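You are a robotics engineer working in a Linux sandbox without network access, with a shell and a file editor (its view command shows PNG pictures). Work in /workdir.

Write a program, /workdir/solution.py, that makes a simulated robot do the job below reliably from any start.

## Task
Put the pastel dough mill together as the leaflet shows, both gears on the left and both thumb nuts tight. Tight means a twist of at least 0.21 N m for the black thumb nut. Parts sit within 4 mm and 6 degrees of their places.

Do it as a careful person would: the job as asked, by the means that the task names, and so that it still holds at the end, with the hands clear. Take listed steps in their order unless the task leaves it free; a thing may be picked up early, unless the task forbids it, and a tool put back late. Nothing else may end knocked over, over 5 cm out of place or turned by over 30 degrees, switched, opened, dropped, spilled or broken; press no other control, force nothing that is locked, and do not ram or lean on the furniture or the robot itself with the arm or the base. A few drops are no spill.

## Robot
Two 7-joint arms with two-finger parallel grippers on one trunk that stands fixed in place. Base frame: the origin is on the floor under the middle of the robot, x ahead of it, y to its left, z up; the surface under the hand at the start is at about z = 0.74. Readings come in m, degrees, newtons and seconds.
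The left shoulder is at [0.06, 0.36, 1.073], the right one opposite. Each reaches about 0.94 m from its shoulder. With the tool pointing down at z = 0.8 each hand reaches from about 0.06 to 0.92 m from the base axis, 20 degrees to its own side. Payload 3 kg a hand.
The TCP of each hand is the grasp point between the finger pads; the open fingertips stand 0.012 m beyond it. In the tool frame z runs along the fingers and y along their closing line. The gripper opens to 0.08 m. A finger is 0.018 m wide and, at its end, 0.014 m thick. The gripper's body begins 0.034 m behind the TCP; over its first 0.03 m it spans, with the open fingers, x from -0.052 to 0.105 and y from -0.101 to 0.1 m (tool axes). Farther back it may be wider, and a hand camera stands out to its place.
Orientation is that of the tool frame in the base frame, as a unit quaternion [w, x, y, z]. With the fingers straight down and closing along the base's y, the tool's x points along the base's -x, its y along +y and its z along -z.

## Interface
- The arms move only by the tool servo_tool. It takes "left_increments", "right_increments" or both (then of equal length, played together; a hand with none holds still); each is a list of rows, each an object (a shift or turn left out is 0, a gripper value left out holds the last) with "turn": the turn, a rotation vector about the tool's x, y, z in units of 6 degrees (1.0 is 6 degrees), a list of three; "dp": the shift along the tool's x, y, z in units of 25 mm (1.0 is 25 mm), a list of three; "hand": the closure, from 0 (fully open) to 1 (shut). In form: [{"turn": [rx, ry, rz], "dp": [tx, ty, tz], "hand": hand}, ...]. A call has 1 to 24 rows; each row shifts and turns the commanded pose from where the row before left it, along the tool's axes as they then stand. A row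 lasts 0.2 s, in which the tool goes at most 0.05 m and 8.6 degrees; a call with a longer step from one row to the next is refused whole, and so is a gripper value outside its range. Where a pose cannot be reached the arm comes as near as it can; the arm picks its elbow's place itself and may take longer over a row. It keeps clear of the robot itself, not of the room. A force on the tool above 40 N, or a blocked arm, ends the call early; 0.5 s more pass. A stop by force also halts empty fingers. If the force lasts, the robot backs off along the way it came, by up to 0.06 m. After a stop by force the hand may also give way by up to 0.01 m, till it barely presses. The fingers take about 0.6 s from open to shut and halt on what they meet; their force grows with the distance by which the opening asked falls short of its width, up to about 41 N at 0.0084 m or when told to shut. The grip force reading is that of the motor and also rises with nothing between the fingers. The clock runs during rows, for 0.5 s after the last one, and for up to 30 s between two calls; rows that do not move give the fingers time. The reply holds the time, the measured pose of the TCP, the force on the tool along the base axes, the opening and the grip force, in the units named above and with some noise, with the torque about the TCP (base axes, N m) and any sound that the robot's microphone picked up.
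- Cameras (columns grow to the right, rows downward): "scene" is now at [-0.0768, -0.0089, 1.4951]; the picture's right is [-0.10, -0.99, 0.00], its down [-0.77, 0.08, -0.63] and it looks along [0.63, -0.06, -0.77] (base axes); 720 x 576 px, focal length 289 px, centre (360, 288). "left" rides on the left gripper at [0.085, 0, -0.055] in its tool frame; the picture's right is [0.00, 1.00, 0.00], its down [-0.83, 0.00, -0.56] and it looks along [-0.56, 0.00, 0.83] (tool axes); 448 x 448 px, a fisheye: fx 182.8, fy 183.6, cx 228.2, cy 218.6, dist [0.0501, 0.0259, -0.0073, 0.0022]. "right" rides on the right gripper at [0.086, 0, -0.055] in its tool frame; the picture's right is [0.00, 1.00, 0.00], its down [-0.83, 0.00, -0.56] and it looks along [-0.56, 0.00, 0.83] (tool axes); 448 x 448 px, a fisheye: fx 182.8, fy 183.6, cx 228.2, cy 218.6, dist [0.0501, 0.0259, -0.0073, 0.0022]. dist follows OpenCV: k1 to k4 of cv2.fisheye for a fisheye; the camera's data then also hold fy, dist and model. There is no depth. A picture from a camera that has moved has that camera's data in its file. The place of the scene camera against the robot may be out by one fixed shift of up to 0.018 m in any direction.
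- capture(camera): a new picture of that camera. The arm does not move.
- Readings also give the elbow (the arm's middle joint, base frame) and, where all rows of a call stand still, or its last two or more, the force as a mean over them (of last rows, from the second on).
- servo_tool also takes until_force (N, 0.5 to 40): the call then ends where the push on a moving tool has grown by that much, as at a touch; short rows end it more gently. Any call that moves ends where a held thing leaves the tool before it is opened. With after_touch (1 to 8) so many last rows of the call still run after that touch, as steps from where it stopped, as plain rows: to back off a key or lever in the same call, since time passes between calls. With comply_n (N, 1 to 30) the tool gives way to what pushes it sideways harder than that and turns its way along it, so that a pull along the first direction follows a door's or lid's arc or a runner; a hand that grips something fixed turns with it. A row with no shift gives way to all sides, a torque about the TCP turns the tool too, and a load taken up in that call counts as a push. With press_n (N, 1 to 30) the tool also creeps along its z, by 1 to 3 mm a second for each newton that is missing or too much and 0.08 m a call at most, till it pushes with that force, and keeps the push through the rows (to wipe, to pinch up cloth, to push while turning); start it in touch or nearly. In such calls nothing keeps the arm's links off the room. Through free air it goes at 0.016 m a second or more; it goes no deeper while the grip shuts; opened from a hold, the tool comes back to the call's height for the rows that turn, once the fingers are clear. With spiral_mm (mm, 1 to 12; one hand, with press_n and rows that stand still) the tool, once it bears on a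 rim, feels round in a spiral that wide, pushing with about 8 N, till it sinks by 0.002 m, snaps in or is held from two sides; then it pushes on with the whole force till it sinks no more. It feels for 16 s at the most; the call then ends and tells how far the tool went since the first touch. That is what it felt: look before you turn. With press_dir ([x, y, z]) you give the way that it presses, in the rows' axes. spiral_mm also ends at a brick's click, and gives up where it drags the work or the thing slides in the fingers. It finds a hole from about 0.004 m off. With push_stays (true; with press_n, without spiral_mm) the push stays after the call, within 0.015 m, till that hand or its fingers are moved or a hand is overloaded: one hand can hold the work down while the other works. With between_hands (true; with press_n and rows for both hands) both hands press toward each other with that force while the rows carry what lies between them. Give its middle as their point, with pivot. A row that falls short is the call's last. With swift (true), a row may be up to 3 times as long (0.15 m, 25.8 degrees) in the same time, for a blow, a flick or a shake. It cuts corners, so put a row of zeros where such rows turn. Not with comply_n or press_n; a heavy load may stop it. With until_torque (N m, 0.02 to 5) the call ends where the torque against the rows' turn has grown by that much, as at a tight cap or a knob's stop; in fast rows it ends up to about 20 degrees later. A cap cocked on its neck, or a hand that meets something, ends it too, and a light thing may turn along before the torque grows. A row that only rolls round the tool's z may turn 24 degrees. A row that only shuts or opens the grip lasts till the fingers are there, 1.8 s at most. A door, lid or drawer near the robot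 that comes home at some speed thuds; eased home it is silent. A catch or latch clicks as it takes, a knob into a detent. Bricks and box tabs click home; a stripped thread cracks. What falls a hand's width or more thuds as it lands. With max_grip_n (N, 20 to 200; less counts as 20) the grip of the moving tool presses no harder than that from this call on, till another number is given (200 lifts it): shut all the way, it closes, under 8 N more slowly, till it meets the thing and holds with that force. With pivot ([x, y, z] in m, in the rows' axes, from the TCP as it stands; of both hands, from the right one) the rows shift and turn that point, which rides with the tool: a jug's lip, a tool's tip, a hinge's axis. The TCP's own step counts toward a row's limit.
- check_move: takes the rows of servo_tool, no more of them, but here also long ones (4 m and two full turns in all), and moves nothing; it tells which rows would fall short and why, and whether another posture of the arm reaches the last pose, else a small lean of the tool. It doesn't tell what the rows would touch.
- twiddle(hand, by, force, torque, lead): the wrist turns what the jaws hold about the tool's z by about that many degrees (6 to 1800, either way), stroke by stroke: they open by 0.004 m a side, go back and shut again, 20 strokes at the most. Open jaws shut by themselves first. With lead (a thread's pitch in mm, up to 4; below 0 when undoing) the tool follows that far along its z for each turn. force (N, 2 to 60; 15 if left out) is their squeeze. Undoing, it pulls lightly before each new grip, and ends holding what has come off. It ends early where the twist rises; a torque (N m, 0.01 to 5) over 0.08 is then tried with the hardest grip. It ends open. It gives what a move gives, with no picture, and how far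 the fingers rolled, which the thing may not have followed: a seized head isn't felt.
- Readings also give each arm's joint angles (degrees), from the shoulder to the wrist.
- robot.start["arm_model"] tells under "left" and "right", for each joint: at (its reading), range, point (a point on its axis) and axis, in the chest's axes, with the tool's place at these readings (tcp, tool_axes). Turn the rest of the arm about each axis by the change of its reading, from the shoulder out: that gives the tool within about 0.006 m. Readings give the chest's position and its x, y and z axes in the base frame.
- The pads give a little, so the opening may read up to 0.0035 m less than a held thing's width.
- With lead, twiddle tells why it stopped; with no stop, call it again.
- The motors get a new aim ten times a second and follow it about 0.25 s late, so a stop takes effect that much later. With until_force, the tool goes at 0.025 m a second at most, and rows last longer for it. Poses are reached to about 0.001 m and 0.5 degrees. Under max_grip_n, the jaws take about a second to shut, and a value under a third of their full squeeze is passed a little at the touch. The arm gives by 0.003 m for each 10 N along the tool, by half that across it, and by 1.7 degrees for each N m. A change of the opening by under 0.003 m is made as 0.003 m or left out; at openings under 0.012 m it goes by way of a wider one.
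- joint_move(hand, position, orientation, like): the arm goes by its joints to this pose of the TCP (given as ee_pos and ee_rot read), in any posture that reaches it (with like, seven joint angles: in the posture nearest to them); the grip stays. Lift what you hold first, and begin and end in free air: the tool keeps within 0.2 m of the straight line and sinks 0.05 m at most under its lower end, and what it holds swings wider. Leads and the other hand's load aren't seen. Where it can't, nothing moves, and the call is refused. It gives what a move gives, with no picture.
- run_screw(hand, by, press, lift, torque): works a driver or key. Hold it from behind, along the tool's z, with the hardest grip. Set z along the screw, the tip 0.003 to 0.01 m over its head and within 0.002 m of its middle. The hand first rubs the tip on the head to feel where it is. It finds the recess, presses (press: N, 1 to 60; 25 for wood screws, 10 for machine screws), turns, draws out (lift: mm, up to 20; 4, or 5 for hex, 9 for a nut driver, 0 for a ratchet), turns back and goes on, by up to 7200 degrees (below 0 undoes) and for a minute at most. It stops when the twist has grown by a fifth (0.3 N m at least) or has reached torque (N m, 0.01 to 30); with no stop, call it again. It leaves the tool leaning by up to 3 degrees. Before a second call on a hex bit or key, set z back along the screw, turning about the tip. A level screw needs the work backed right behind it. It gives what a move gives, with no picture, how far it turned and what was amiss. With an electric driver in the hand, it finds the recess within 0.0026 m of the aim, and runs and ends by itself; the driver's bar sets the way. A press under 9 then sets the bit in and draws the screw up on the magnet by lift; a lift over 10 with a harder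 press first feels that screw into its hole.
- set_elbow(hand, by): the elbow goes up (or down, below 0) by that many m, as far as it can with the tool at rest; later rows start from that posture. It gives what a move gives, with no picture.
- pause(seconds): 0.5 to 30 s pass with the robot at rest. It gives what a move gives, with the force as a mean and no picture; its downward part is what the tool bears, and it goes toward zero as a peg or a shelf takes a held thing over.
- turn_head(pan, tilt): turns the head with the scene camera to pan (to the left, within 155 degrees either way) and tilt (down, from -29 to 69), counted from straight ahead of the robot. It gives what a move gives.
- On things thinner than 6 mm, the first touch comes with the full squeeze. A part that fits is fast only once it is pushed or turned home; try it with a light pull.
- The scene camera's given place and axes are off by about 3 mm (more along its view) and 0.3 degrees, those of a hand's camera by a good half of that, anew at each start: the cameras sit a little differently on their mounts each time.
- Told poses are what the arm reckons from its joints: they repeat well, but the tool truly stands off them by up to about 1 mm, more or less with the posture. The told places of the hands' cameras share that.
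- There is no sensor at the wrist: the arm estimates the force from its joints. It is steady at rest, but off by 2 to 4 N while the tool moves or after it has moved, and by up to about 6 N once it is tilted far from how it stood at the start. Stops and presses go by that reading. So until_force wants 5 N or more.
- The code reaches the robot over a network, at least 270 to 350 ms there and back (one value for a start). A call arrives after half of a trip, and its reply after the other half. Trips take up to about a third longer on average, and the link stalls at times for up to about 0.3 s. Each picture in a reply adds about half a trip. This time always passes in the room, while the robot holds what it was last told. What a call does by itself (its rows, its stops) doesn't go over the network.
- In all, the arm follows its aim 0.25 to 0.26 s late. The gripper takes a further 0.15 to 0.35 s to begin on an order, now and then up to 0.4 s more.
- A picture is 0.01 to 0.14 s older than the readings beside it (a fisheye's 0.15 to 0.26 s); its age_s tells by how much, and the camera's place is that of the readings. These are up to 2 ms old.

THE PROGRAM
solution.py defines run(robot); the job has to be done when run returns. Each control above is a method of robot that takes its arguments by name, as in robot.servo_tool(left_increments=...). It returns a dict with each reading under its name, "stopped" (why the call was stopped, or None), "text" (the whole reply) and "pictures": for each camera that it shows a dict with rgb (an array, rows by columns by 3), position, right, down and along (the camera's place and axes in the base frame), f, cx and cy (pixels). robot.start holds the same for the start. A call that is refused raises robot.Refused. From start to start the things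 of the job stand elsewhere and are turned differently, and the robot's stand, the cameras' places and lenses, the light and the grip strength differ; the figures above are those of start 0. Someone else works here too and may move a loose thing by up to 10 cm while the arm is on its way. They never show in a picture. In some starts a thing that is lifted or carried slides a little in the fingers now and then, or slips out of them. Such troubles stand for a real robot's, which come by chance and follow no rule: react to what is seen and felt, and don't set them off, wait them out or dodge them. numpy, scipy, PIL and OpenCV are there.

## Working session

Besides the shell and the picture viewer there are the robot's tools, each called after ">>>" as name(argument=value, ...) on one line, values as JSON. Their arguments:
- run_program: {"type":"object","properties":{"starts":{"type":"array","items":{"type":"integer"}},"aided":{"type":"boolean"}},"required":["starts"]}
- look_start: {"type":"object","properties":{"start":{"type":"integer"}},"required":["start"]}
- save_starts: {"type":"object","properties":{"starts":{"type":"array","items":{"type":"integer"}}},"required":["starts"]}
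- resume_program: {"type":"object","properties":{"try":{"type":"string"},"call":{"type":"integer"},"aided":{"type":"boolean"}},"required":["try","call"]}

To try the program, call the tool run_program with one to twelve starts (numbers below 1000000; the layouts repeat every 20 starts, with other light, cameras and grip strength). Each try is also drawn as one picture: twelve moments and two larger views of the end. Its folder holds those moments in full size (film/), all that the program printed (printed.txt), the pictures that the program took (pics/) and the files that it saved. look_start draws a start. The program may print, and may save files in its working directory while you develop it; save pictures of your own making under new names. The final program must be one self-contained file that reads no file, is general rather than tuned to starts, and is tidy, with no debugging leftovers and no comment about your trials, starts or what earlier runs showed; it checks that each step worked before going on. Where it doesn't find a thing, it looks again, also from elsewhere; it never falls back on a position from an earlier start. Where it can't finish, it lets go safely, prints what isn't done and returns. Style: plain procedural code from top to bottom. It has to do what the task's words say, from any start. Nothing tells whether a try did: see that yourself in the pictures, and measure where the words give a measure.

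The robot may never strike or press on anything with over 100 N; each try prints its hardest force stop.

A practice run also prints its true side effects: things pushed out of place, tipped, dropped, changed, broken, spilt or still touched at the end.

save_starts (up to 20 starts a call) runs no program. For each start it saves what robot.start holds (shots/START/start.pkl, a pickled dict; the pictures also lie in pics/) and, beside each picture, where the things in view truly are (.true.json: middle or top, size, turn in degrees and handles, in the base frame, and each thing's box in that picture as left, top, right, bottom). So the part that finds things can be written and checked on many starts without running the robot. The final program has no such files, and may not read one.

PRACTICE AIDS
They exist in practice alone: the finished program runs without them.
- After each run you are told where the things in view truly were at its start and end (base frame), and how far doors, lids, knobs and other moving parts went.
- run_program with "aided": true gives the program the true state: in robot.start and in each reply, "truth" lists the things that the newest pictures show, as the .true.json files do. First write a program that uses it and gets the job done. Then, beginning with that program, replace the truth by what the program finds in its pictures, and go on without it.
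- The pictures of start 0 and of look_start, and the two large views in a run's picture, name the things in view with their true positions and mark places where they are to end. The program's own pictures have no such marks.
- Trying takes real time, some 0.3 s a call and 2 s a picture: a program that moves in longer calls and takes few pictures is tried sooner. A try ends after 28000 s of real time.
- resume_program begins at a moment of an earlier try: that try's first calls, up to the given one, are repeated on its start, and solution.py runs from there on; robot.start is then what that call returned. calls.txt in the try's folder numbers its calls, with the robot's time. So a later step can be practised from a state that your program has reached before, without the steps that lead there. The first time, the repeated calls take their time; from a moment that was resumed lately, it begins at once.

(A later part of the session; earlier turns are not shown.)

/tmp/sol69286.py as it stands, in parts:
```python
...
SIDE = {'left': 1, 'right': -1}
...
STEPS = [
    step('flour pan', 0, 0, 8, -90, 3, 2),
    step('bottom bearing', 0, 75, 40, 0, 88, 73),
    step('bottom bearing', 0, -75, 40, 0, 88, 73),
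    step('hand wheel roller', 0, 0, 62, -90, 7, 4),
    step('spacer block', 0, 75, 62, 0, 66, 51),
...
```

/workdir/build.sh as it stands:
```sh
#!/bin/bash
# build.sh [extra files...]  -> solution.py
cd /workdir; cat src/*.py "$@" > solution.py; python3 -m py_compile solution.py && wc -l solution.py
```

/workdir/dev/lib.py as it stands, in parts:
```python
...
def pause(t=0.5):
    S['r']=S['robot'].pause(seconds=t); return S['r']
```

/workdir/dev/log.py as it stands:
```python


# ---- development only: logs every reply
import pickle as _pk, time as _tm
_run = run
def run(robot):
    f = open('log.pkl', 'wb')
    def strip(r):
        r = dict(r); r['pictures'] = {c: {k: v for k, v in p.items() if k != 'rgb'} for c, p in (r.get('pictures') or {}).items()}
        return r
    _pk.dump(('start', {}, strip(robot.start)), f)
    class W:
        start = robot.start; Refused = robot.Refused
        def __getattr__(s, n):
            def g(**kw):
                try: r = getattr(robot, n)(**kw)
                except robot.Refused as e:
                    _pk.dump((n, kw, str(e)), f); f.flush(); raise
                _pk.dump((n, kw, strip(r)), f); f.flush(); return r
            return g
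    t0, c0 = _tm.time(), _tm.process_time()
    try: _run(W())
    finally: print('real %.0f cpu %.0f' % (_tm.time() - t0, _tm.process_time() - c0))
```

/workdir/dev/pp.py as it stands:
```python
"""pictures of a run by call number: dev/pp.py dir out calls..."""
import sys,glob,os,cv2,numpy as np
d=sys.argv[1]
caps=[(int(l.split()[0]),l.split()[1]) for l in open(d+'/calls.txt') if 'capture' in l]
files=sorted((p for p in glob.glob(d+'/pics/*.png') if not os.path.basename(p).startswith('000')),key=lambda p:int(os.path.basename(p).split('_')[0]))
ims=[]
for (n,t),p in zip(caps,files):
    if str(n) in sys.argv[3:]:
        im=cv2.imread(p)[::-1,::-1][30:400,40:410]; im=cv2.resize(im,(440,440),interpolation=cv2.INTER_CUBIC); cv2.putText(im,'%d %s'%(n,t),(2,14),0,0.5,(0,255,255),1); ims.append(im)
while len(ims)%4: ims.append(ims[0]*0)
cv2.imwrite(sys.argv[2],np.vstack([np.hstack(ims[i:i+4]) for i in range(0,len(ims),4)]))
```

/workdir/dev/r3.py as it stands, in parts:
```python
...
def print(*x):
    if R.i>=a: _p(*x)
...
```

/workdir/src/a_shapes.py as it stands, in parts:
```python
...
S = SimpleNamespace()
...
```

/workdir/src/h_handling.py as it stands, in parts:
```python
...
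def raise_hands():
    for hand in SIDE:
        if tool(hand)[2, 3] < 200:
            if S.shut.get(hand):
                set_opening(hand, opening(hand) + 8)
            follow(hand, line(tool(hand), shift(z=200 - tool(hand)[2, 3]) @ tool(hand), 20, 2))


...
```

View /workdir/viz/a.png

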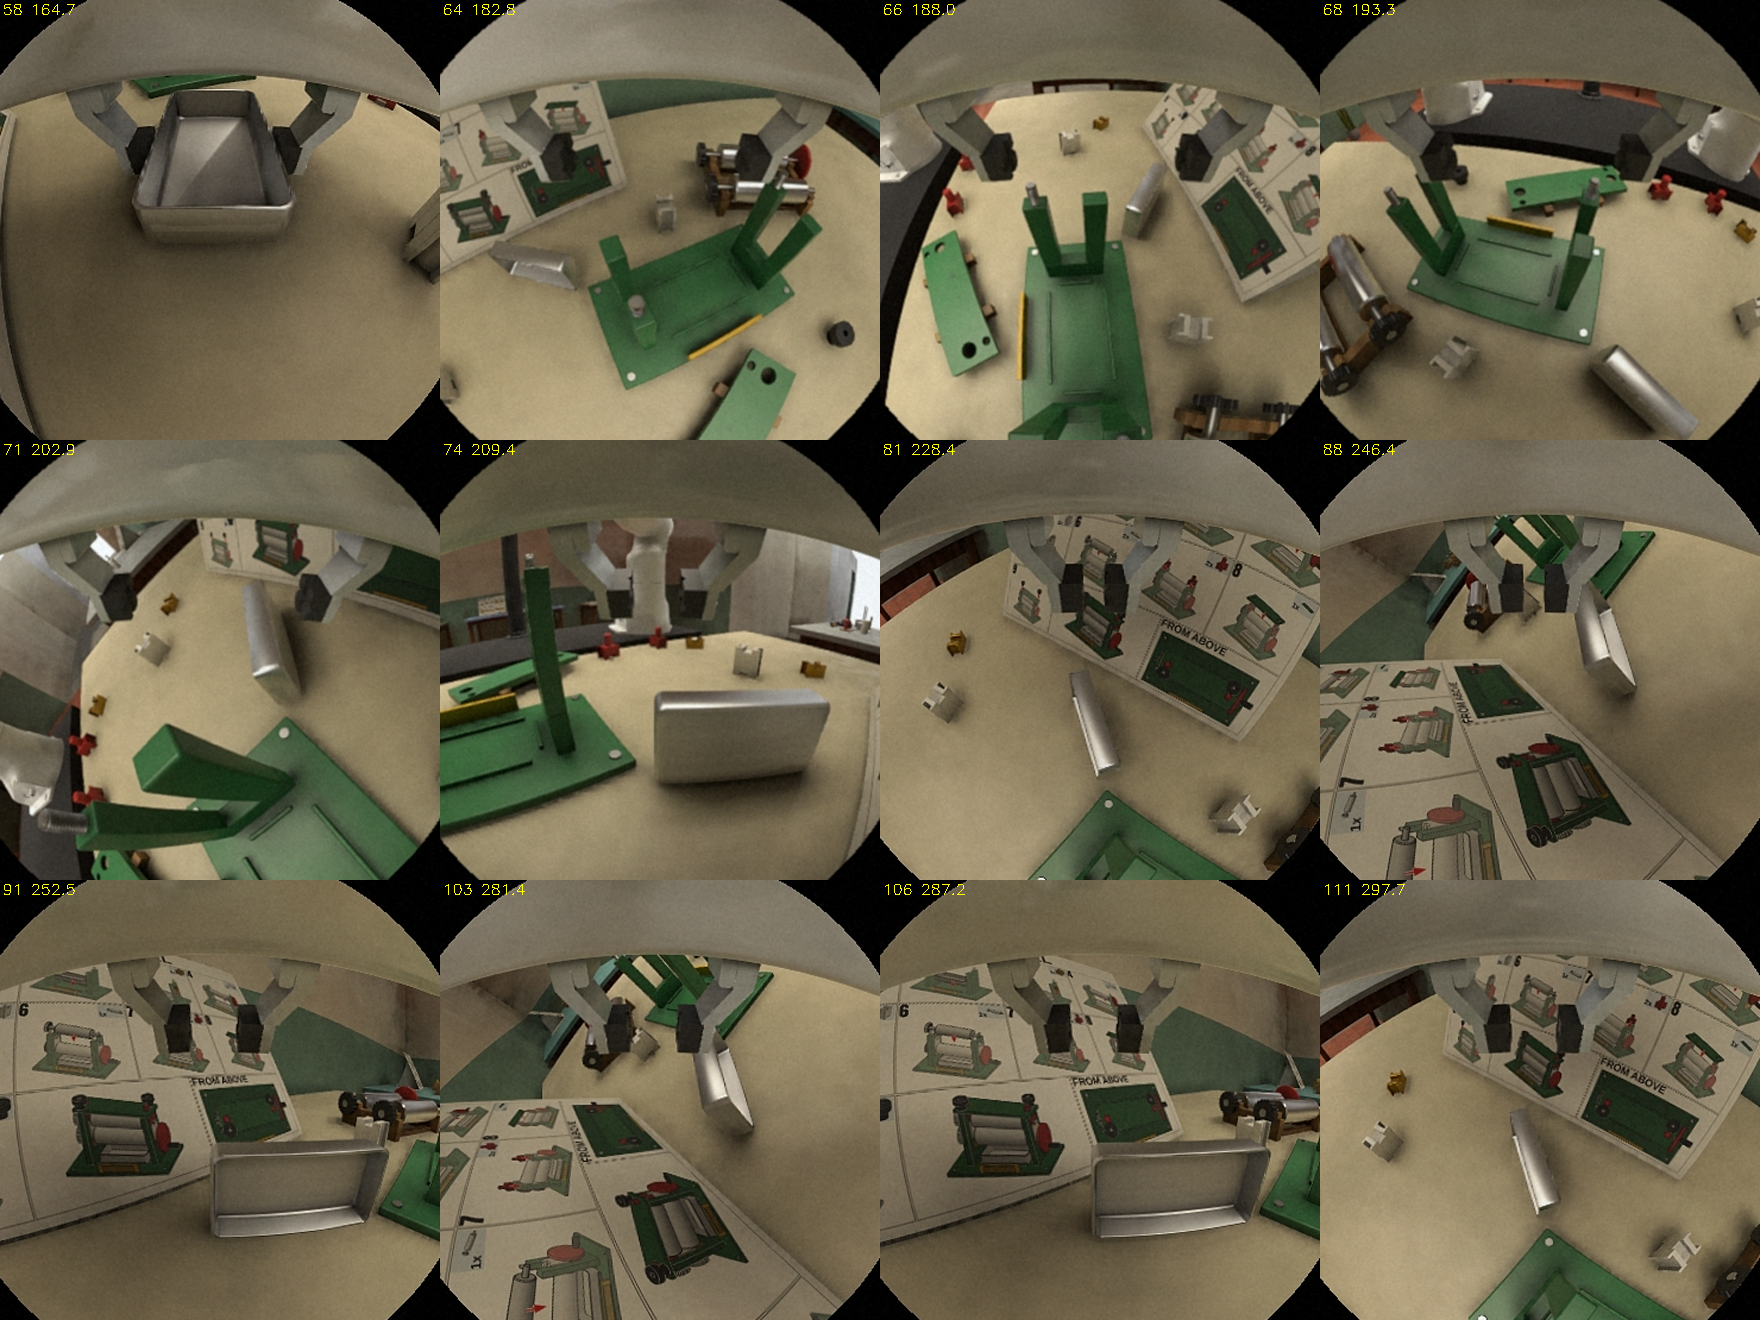

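View /workdir/viz/b.png

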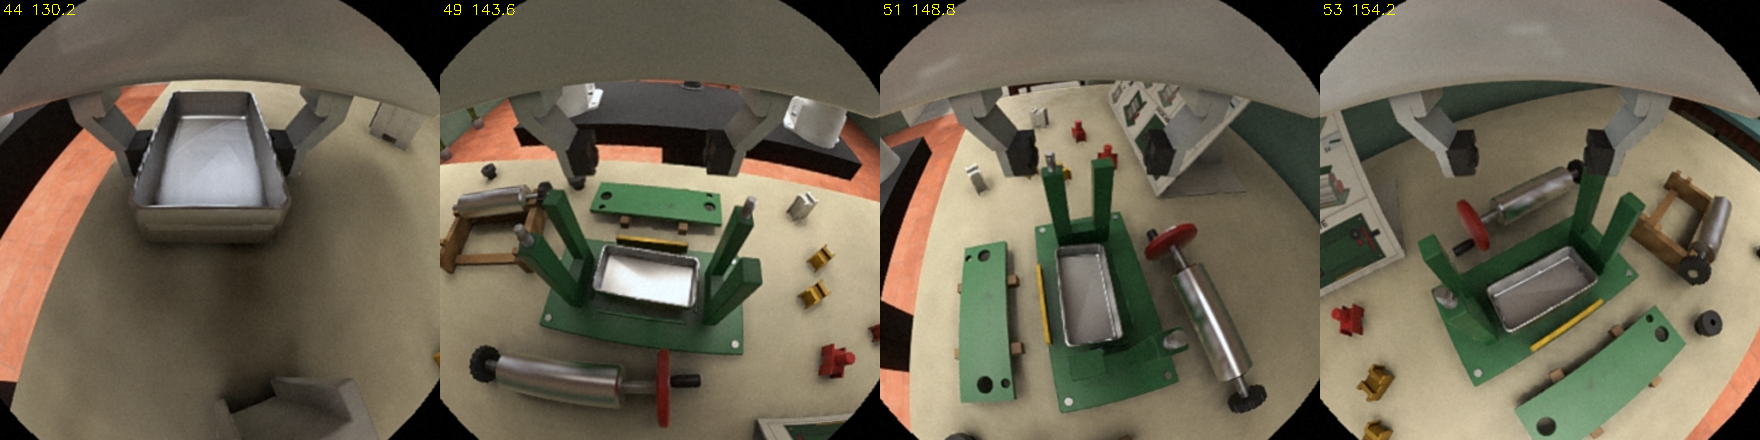

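```bash
cd /workdir && cat dev/mc.py dev/h_pan.py dev/h_drop.py; ./build.sh dev/log.py
```

```text
"""coverage of the planner for parts that fell somewhere near their place"""
__name__='x'
exec(open('/workdir/dev/t7.py').read())
rng=np.random.default_rng(int(sys.argv[1])); fails=[]; tally={}
t0=time.time()
while time.time()-t0<float(sys.argv[2]):
    s=rng.choice(list(lay)); n=rng.choice([0,1,2,2,4,5,7,8,10,10,11,11]); F=setup(s)
    for st in STEPS[:n]:
        p=[t for t in S.things if t.kind==st.kind and not t.seated][0]; p.pose=F@st.seat; p.seated=True
    st=STEPS[n]; ps=[t for t in S.things if t.kind==st.kind and not t.seated]; p=ps[0]
    H=height_map(without(S.things,p),2); W=ways_to_lie(p.kind,True)
    for _ in range(200):
        w=rng.integers(1,len(W))
        T=shift(*(carry(p.pose,middle(p.kind))[:2]+rng.normal(0,45,2)))@turn(rng.uniform(0,360)*Z)@shift(*-carry(W[w],middle(p.kind))[:2])@W[w]
        pts=carry(T,cloud(p.kind,4.0))
        if not H[map_cells(pts)].any() and on_table(pts,3).all(): break
    else: continue
    p.pose=T; res=None; hist=[]
    for go in range(5):
        if plan_fitting(p,st): res=go; break
        pl=plan_moving(p)
        q=p
        if not pl:
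            for q in sorted([t for t in S.things if t is not p and not t.seated and t.kind not in FIXTURES and gap(p,t)<90],key=lambda thing: -carry(thing.pose, cloud(thing.kind, 4.0))[:, 2].max()):
                pl=plan_moving(q)
                if pl: print('  blocker',q.kind,'for',p.kind); break
        if not pl: res='none'; break
        if pl.skew: print('  skew',pl.skew,p.kind); pl.grasp=inv(spun(pl.pose,(pl.pose@pl.grasp)[:3,3],pl.skew))@pl.pose@pl.grasp
        try: move(q,pl)
        except Setback: res='spot'; break
        hist.append(float(round(p.pose[2,2],1)))
    tally.setdefault((p.kind[:9],int(w)),[]).append(res)
    if not isinstance(res,int): fails.append((s,n,T)); print('FAIL',res,s,n,p.kind,w,desc(T),hist,flush=True)
print(*[k[0][:5]+str(k[1])+':'+''.join(str(r)[0] for r in tally[k]) for k in sorted(tally)])
pickle.dump(fails,open('/tmp/fails%s.pkl'%sys.argv[1],'wb'))


# ---- development only: aims the pan badly the first time
STEPS = STEPS[:1]
_aim, _lower, _let, _n = aim_at_seat, lower_into, let_go, [0]
_offs = {(0.5247, 0.23, 1.0716): 1.5, (0.5114, 0.1258, 1.0662): -1.5, (0.5837, 0.2103, 1.0965): 2.2, (0.5483, 0.1973, 1.0556): -2.2, (0.5211, 0.1677, 1.1081): 3, (0.3341, 0.0378, 1.1387): -3, (0.5215, 0.2373, 1.1308): 2, (0.6092, 0.1348, 1.1009): -2}
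def aim_at_seat(step, views):
    off = _offs[tuple(S.robot.start['left_ee_pos'])] * (_n[0] == 1 and len(views) < 2)
    seat = _aim(step, views); print('aim off', off); return seat @ shift(off)
def lower_into(step):
    _n[0] += 1; seat = _lower(step); h = S.held.hand
    print('depth %.1f' % (tool(h) @ S.held.grip @ inv(seat))[2, 3], S.read[h + '_wrist_force'], S.read[h + '_wrist_torque']); return seat
_cs = check_seat
def check_seat(part, seat):
    try: _cs(part, seat)
    finally: print('seen', (inv(seat) @ part.pose)[:3, 3].round(1), turn_of(inv(seat) @ part.pose).round(1), [(t['centre'], t.get('tilt')) for t in S.read['truth'] if t['name'] == 'flour pan'])


# ---- development only: drops every small part once on its way
STEPS = [s for s in STEPS if s.kind in BLOCKS + ('thumb nut', 'top plate')]
_follow, _lower, _do, _rng, _due = follow, lower_into, do_step, [], [False, False]
def do_step(step):
    _due[0] = step.kind != 'top plate'; t0 = S.read['clock']
    r = _do(step); print('==', step.kind, r, '%.0f' % (S.read['clock'] - t0)); return r
def lower_into(step):
    _due[1] = _due[0]
    try: return _lower(step)
    finally: _due[1] = False
def follow(hand, poses, **options):
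    if not _due[1]: return _follow(hand, poses, **options)
    _due[:] = False, False
    if not _rng: _rng.append(np.random.default_rng(int(S.robot.start['left_ee_pos'][0] * 1e4)))
    ok = [k for k in range(2, min(len(poses), 23)) if (np.abs((inv(S.frame.pose) @ poses[k])[:2, 3]) - (62, 115)).max() > 45]
    if not ok: return _follow(hand, poses, **options)
    k = _rng[0].choice(ok); part = S.held
    rows = rows_through([tool(hand)] + poses[:k + 1]) + [{}] * 2
    for row in rows[max(k - 2, 0):]: row['hand'] = 1 - (part.width + 16) / 80
    S.held = None; call('servo_tool', **{hand + '_increments': rows}); S.shut[hand] = False
    part.pose, S.mishap = tool(hand) @ part.grip, True; S.missing.append(part)
    raise Setback('drop')
def tighten(nut, seat): pass
_cs = check_seat
def check_seat(part, seat):
    if part.kind != 'thumb nut': return _cs(part, seat)
    part.seated = True; raise_hands()
def report(setback):
    if str(setback) != 'drop': print('%.0f %s' % (S.read['clock'], str(setback)[:50]))
1532 solution.py
```

>>> run_program(starts=[119,120], aided=true)

```text
start 119: the program ran to its end; ended at 1516 s after 598 calls; force stops 0; side effects: none; picture: runs/032_start119/film.png
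truly, at the start (base frame, m): flour pan middle [0.506, 0.134, 0.751], turned 176.0 degrees; bottom bearing middle [0.296, 0.331, 0.751], turned 144.0 degrees; bottom bearing middle [0.527, 0.38, 0.751], turned -39.0 degrees; hand wheel roller middle [0.604, -0.269, 0.78], turned -113.0 degrees; spacer block middle [0.571, -0.063, 0.761], turned 72.0 degrees; spacer block middle [0.456, 0.285, 0.761], turned -73.0 degrees; plain roller middle [0.54, -0.216, 0.78], turned -113.0 degrees; top bearing middle [0.252, 0.269, 0.761], turned 88.0 degrees; top bearing middle [0.26, 0.155, 0.761], turned 18.0 degrees; top plate middle [0.306, -0.002, 0.758], turned -61.0 degrees; black thumb nut middle [0.32, -0.182, 0.752], turned 175.0 degrees; black thumb nut middle [0.255, -0.331, 0.752], turned 74.0 degrees; leaflet middle [0.737, 0.176, 0.873], turned -85.0 degrees; roller rest middle [0.574, -0.237, 0.761], turned -113.0 degrees
truly, at the end (base frame, m): flour pan middle [0.458, -0.049, 0.759], turned -90.0 degrees; hand wheel roller middle [0.458, -0.067, 0.802], turned -90.0 degrees; spacer block middle [0.458, 0.025, 0.823], turned 90.0 degrees; spacer block middle [0.458, -0.125, 0.823], turned -90.0 degrees; plain roller middle [0.458, -0.043, 0.844], turned -90.0 degrees; top bearing middle [0.458, -0.125, 0.865], turned -89.0 degrees; top bearing middle [0.458, 0.025, 0.865], turned -90.0 degrees; top plate middle [0.458, -0.05, 0.872], turned -90.0 degrees; black thumb nut middle [0.436, 0.025, 0.888], turned 17.0 degrees; black thumb nut middle [0.48, -0.125, 0.888], turned -30.0 degrees
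At 168 s, the flour pan slipped out of the fingers.
At 213 s, the flour pan slipped out of the fingers.
At 848 s, the top plate slipped out of the fingers.
At 950 s, the fingers did not get the thumb nut as planned.
The thumb nut bears a twist of 0.38 N m.
The thumb nut bears a twist of 0.55 N m.
The mill is together.
real 1401 cpu 98

start 120: the program ran to its end; ended at 1352 s after 517 calls; force stops 0; side effects: none; picture: runs/032_start120/film.png
truly, at the start (base frame, m): flour pan middle [0.372, 0.304, 0.751], turned -85.0 degrees; bottom bearing middle [0.49, 0.195, 0.751], turned 35.0 degrees; bottom bearing middle [0.546, 0.167, 0.751], turned 28.0 degrees; hand wheel roller middle [0.667, -0.099, 0.769], turned 97.0 degrees; spacer block middle [0.401, 0.182, 0.761], turned -156.0 degrees; spacer block middle [0.521, 0.374, 0.761], turned -116.0 degrees; plain roller middle [0.471, -0.294, 0.78], turned -78.0 degrees; top bearing middle [0.632, 0.18, 0.761], turned -107.0 degrees; top bearing middle [0.599, 0.286, 0.761], turned 8.0 degrees; top plate middle [0.429, -0.052, 0.758], turned -91.0 degrees; black thumb nut middle [0.391, -0.19, 0.752], turned -162.0 degrees; black thumb nut middle [0.369, -0.409, 0.752], turned -163.0 degrees; leaflet middle [0.797, 0.286, 0.873], turned -94.0 degrees; roller rest middle [0.512, -0.293, 0.761], turned -78.0 degrees; wooden rest middle [0.429, -0.052, 0.747], turned -91.0 degrees
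truly, at the end (base frame, m): flour pan middle [0.559, -0.05, 0.759], turned -90.0 degrees; bottom bearing middle [0.558, -0.125, 0.791], turned 90.0 degrees; bottom bearing middle [0.558, 0.025, 0.791], turned 90.0 degrees; hand wheel roller middle [0.558, -0.068, 0.802], turned -90.0 degrees; spacer block middle [0.558, 0.025, 0.823], turned 90.0 degrees; spacer block middle [0.558, -0.125, 0.823], turned 90.0 degrees; plain roller middle [0.558, -0.044, 0.844], turned -90.0 degrees; top bearing middle [0.558, 0.025, 0.865], turned -90.0 degrees; top bearing middle [0.558, -0.124, 0.865], turned -90.0 degrees; top plate middle [0.557, -0.05, 0.872], turned -90.0 degrees; black thumb nut middle [0.536, 0.025, 0.888], turned 26.0 degrees; black thumb nut middle [0.58, -0.125, 0.888], turned -89.0 degrees
At 318 s, the hand wheel roller slipped out of the fingers.
At 531 s, the spacer block slipped out of the fingers.
The thumb nut bears a twist of 0.42 N m.
The thumb nut bears a twist of 0.42 N m.
The mill is together.
real 1225 cpu 71
```

```bash
cd /workdir && ./build.sh
```

```text
1509 solution.py
```

```bash
cd /workdir && cat > dev/h_resume.py <<'EOF'


# ---- development only: starts in the middle of an earlier try, first step only
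STEPS[:] = STEPS[:1]
_find = find_workplace
def find_workplace():
    S.mishap = True; raise_hands(); return _find()
EOF
cat > dev/h_resume2.py <<'EOF'

_run2 = run
def run(robot):
    s = dict(robot.start)
    print({k: v for k, v in s.items() if k == 'stopped' or k == 'heard' or 'force' in k or 'torque' in k or 'ee_' in k or 'joint' in k or 'elbow' in k or 'width' in k})
    s.update(robot.pause(seconds=0.5))
    s['pictures'] = {h: robot.capture(camera=h)['pictures'][h] for h in SIDE}
    class V:
        start = s; Refused = robot.Refused
        def __getattr__(self, n): return getattr(robot, n)
    _run2(V())
EOF
./build.sh dev/h_resume.py dev/log.py dev/h_resume2.py
```

```text
1550 solution.py
```

>>> resume_program(try="runs/031_start119", call=76, aided=true)

```text
start 119: the program ran to its end; ended at 1119 s after 379 calls; force stops 0; side effects: none; picture: runs/033_start119/film.png
truly, at the start (base frame, m): flour pan middle [0.506, 0.134, 0.751], turned 176.0 degrees; bottom bearing middle [0.296, 0.331, 0.751], turned 144.0 degrees; bottom bearing middle [0.527, 0.38, 0.751], turned -39.0 degrees; hand wheel roller middle [0.604, -0.269, 0.78], turned -113.0 degrees; spacer block middle [0.571, -0.063, 0.761], turned 72.0 degrees; spacer block middle [0.456, 0.285, 0.761], turned -73.0 degrees; plain roller middle [0.54, -0.216, 0.78], turned -113.0 degrees; top bearing middle [0.252, 0.269, 0.761], turned 88.0 degrees; top bearing middle [0.26, 0.155, 0.761], turned 18.0 degrees; top plate middle [0.306, -0.002, 0.758], turned -61.0 degrees; black thumb nut middle [0.32, -0.182, 0.752], turned 175.0 degrees; black thumb nut middle [0.255, -0.331, 0.752], turned 74.0 degrees; leaflet middle [0.737, 0.176, 0.873], turned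 -85.0 degrees; roller rest middle [0.574, -0.237, 0.761], turned -113.0 degrees
truly, at the end (base frame, m): flour pan middle [0.579, 0.338, 0.768], turned 85.0 degrees; bottom bearing middle [0.296, 0.331, 0.751], turned 144.0 degrees; bottom bearing middle [0.58, 0.54, 0.751], turned -60.0 degrees; hand wheel roller middle [0.604, -0.269, 0.78], turned -113.0 degrees; spacer block middle [0.32, 0.12, 0.761], turned 149.0 degrees; spacer block middle [0.441, 0.22, 0.761], turned 151.0 degrees; plain roller middle [0.579, -0.539, 0.76], turned -90.0 degrees; top bearing middle [0.252, 0.269, 0.761], turned 88.0 degrees; top bearing middle [0.26, 0.155, 0.761], turned 18.0 degrees; top plate middle [0.44, 0.439, 0.744], turned -90.0 degrees; black thumb nut middle [0.32, -0.22, 0.752], turned 163.0 degrees; black thumb nut middle [0.255, -0.331, 0.752], turned 74.0 degrees
{'stopped': "stopped in row 4 (right hand): the force on the tool changed by as much as was asked; the commanded pose now lies on the row's line, as far along as the tool got", 'left_ee_pos': [0.3999, 0.6198, 1.0899], 'left_ee_rot': [0.002, 0.002, 1.0, -0.002], 'left_wrist_force': [-0.6, 1.4, 0.5], 'left_wrist_torque': [-0.31, 0.08, -0.05], 'left_width': 0.01, 'left_finger_force': 0.0, 'left_joint angles': [-32.3, -21.8, -4.8, 138.6, -1.7, 63.0, -36.2], 'left_elbow': [0.0218, 0.3439, 1.397], 'right_ee_pos': [0.5362, 0.0678, 0.8112], 'right_ee_rot': [-0.088, 0.915, -0.278, -0.278], 'right_wrist_force': [-1.3, -1.0, 0.6], 'right_wrist_torque': [-0.19, -0.19, 0.06], 'right_width': 0.0217, 'right_finger_force': 0.0, 'right_joint angles': [8.1, 48.9, 31.3, 95.3, 9.7, 54.7, -120.0], 'right_elbow': [0.3359, -0.2768, 1.227], "right joints allow a turn about the tool's z of": [260.0, -120.0]}
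At 345 s, the hand touched something on its way to the flour pan.
At 380 s, the hand touched something on its way to the flour pan.
At 427 s, the flour pan slipped out of the fingers.
At 493 s, the hand touched something on its way to the flour pan.
At 527 s, the hand touched something on its way to the flour pan.
At 575 s, the flour pan slipped out of the fingers.
At 613 s, the hand touched something on its way to the flour pan.
At 649 s, the hand touched something on its way to the flour pan.
At 687 s, the hand touched something on its way to the flour pan.
At 722 s, the hand touched something on its way to the flour pan.
Not done: flour pan
real 1014 cpu 178
```

```bash
cd /workdir && ./build.sh; cat dev/t7.py
```

```text
1509 solution.py
exec(open('/workdir/dev/off.py').read())
def setpose(h,T):
    S.read[h+'_ee_pos']=(T[:3,3]+TABLE)/1000; S.read[h+'_ee_rot']=np.roll(Rotation.from_matrix(T[:3,:3]).as_quat(),1); S.read[h+'_width']=0.08
park=lambda h:None; within_reach=lambda h,p:True
lay=pickle.load(open('dev/layouts.pkl','rb'))
def setup(s):
    reset(); S.read={}; S.held=None; F,tr,S.table=lay[s%20]
    for h in SIDE: setpose(h,shift(400,620*SIDE[h],350)@DOWN)
    S.frame=new_thing('frame',F); S.things=[S.frame]+[new_thing(k,T if 'wheel' not in k or T[2,0]<0.2 else shift(*T[:2,3])@turn(94*Z)@ways_to_lie(k,False)[0]) for k,T in tr if k in SHAPES]
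    return F
def travel(h,T): setpose(h,shift(z=60)@T)
def ease(h,T,*a): setpose(h,T); return True
def set_opening(h,w): return True
def move(p,pl):
    p.hand,p.width,p.grip=pl.hand,pl.width,inv(pl.grasp); S.things=without(S.things,p); S.held=p; setpose(pl.hand,pl.pose@pl.grasp); set_aside()
if __name__=='__main__':
  for s in map(int,sys.argv[1:]):
    F=setup(s); out=[]; t0=time.time()
    for st in STEPS:
      for go in range(4):
        parts=sorted([t for t in S.things if t.kind==st.kind and not t.seated],key=lambda part: norm(part.pose[:3, 3] - (S.frame.pose @ st.seat)[:3, 3]))
        for p in parts:
            pl=plan_fitting(p,st)
            if pl: break
        if pl:
            T=pl.pose@pl.grasp
            if pl.cost>4: out.append(f"{st.kind[:5]}:{pl.hand[0]} c{pl.cost:.1f}"+(f" lean{angle(-Z,T[:3,2]):.0f}" if angle(-Z,T[:3,2])>5 else '')+(f" g{(pl.opening-pl.width)/2:.0f}" if pl.opening-pl.width<20 else ''))
            setpose(pl.hand,pl.then[0]); setpose(OTHER[pl.hand],shift(400,-620*SIDE[pl.hand],350)@DOWN); break
        pl=plan_moving(p); out.append(f"{st.kind[:5]}:MOVE {pl and (round(pl.cost,1),pl.width)}")
        if not pl: break
        move(p,pl)
      p.pose=F@st.seat; p.seated=True
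    print(s,' '.join(out),'%.0fs'%(time.time()-t0),flush=True)
```

```bash
cd /workdir; wc -l src/*.py; ls runs | tail -30; ls dev
```

```text
  227 src/a_shapes.py
  166 src/b_pictures.py
  262 src/c_matching.py
  206 src/e_moving.py
  148 src/f_stock.py
  168 src/g_grasps.py
  254 src/h_handling.py
   78 src/i_job.py
 1509 total
029_start26
029_start33
029_start58
029_start62
029_start65
029_start71
029_start78
030_start108
030_start20
030_start23
030_start25
030_start33
030_start58
030_start62
030_start65
031_start112
031_start113
031_start114
031_start115
031_start116
031_start117
031_start118
031_start119
031_start120
031_start121
031_start122
031_start123
032_start119
032_start120
033_start119
aim.py
aim2.py
aim3.py
aim4.py
aim5.py
arm.py
calls.py
cam.py
collect.py
cs.py
ed.py
f1.py
f2.py
fit.py
h_drop.py
h_nut.py
h_pan.py
h_resume.py
h_resume2.py
h_tight.py
h_twist.py
h_twist2.py
h_twist3.py
h_twist4.py
ins.py
ins2.py
lay.py
layouts.pkl
layouts.py
lib.py
log.py
mc.py
off.py
p1.py
pick.py
pp.py
r1.py
r2.py
r3.py
replay.py
show.py
sl.py
sl2.py
t.py
t1.py
t2.py
t3.py
t4.py
t5.py
t6.py
t7.py
t8.py
t9.py
tr.py
x1.py
x2.py
x3.py
x4.py
x5.py
x6.py
x7.py
y1.py
```

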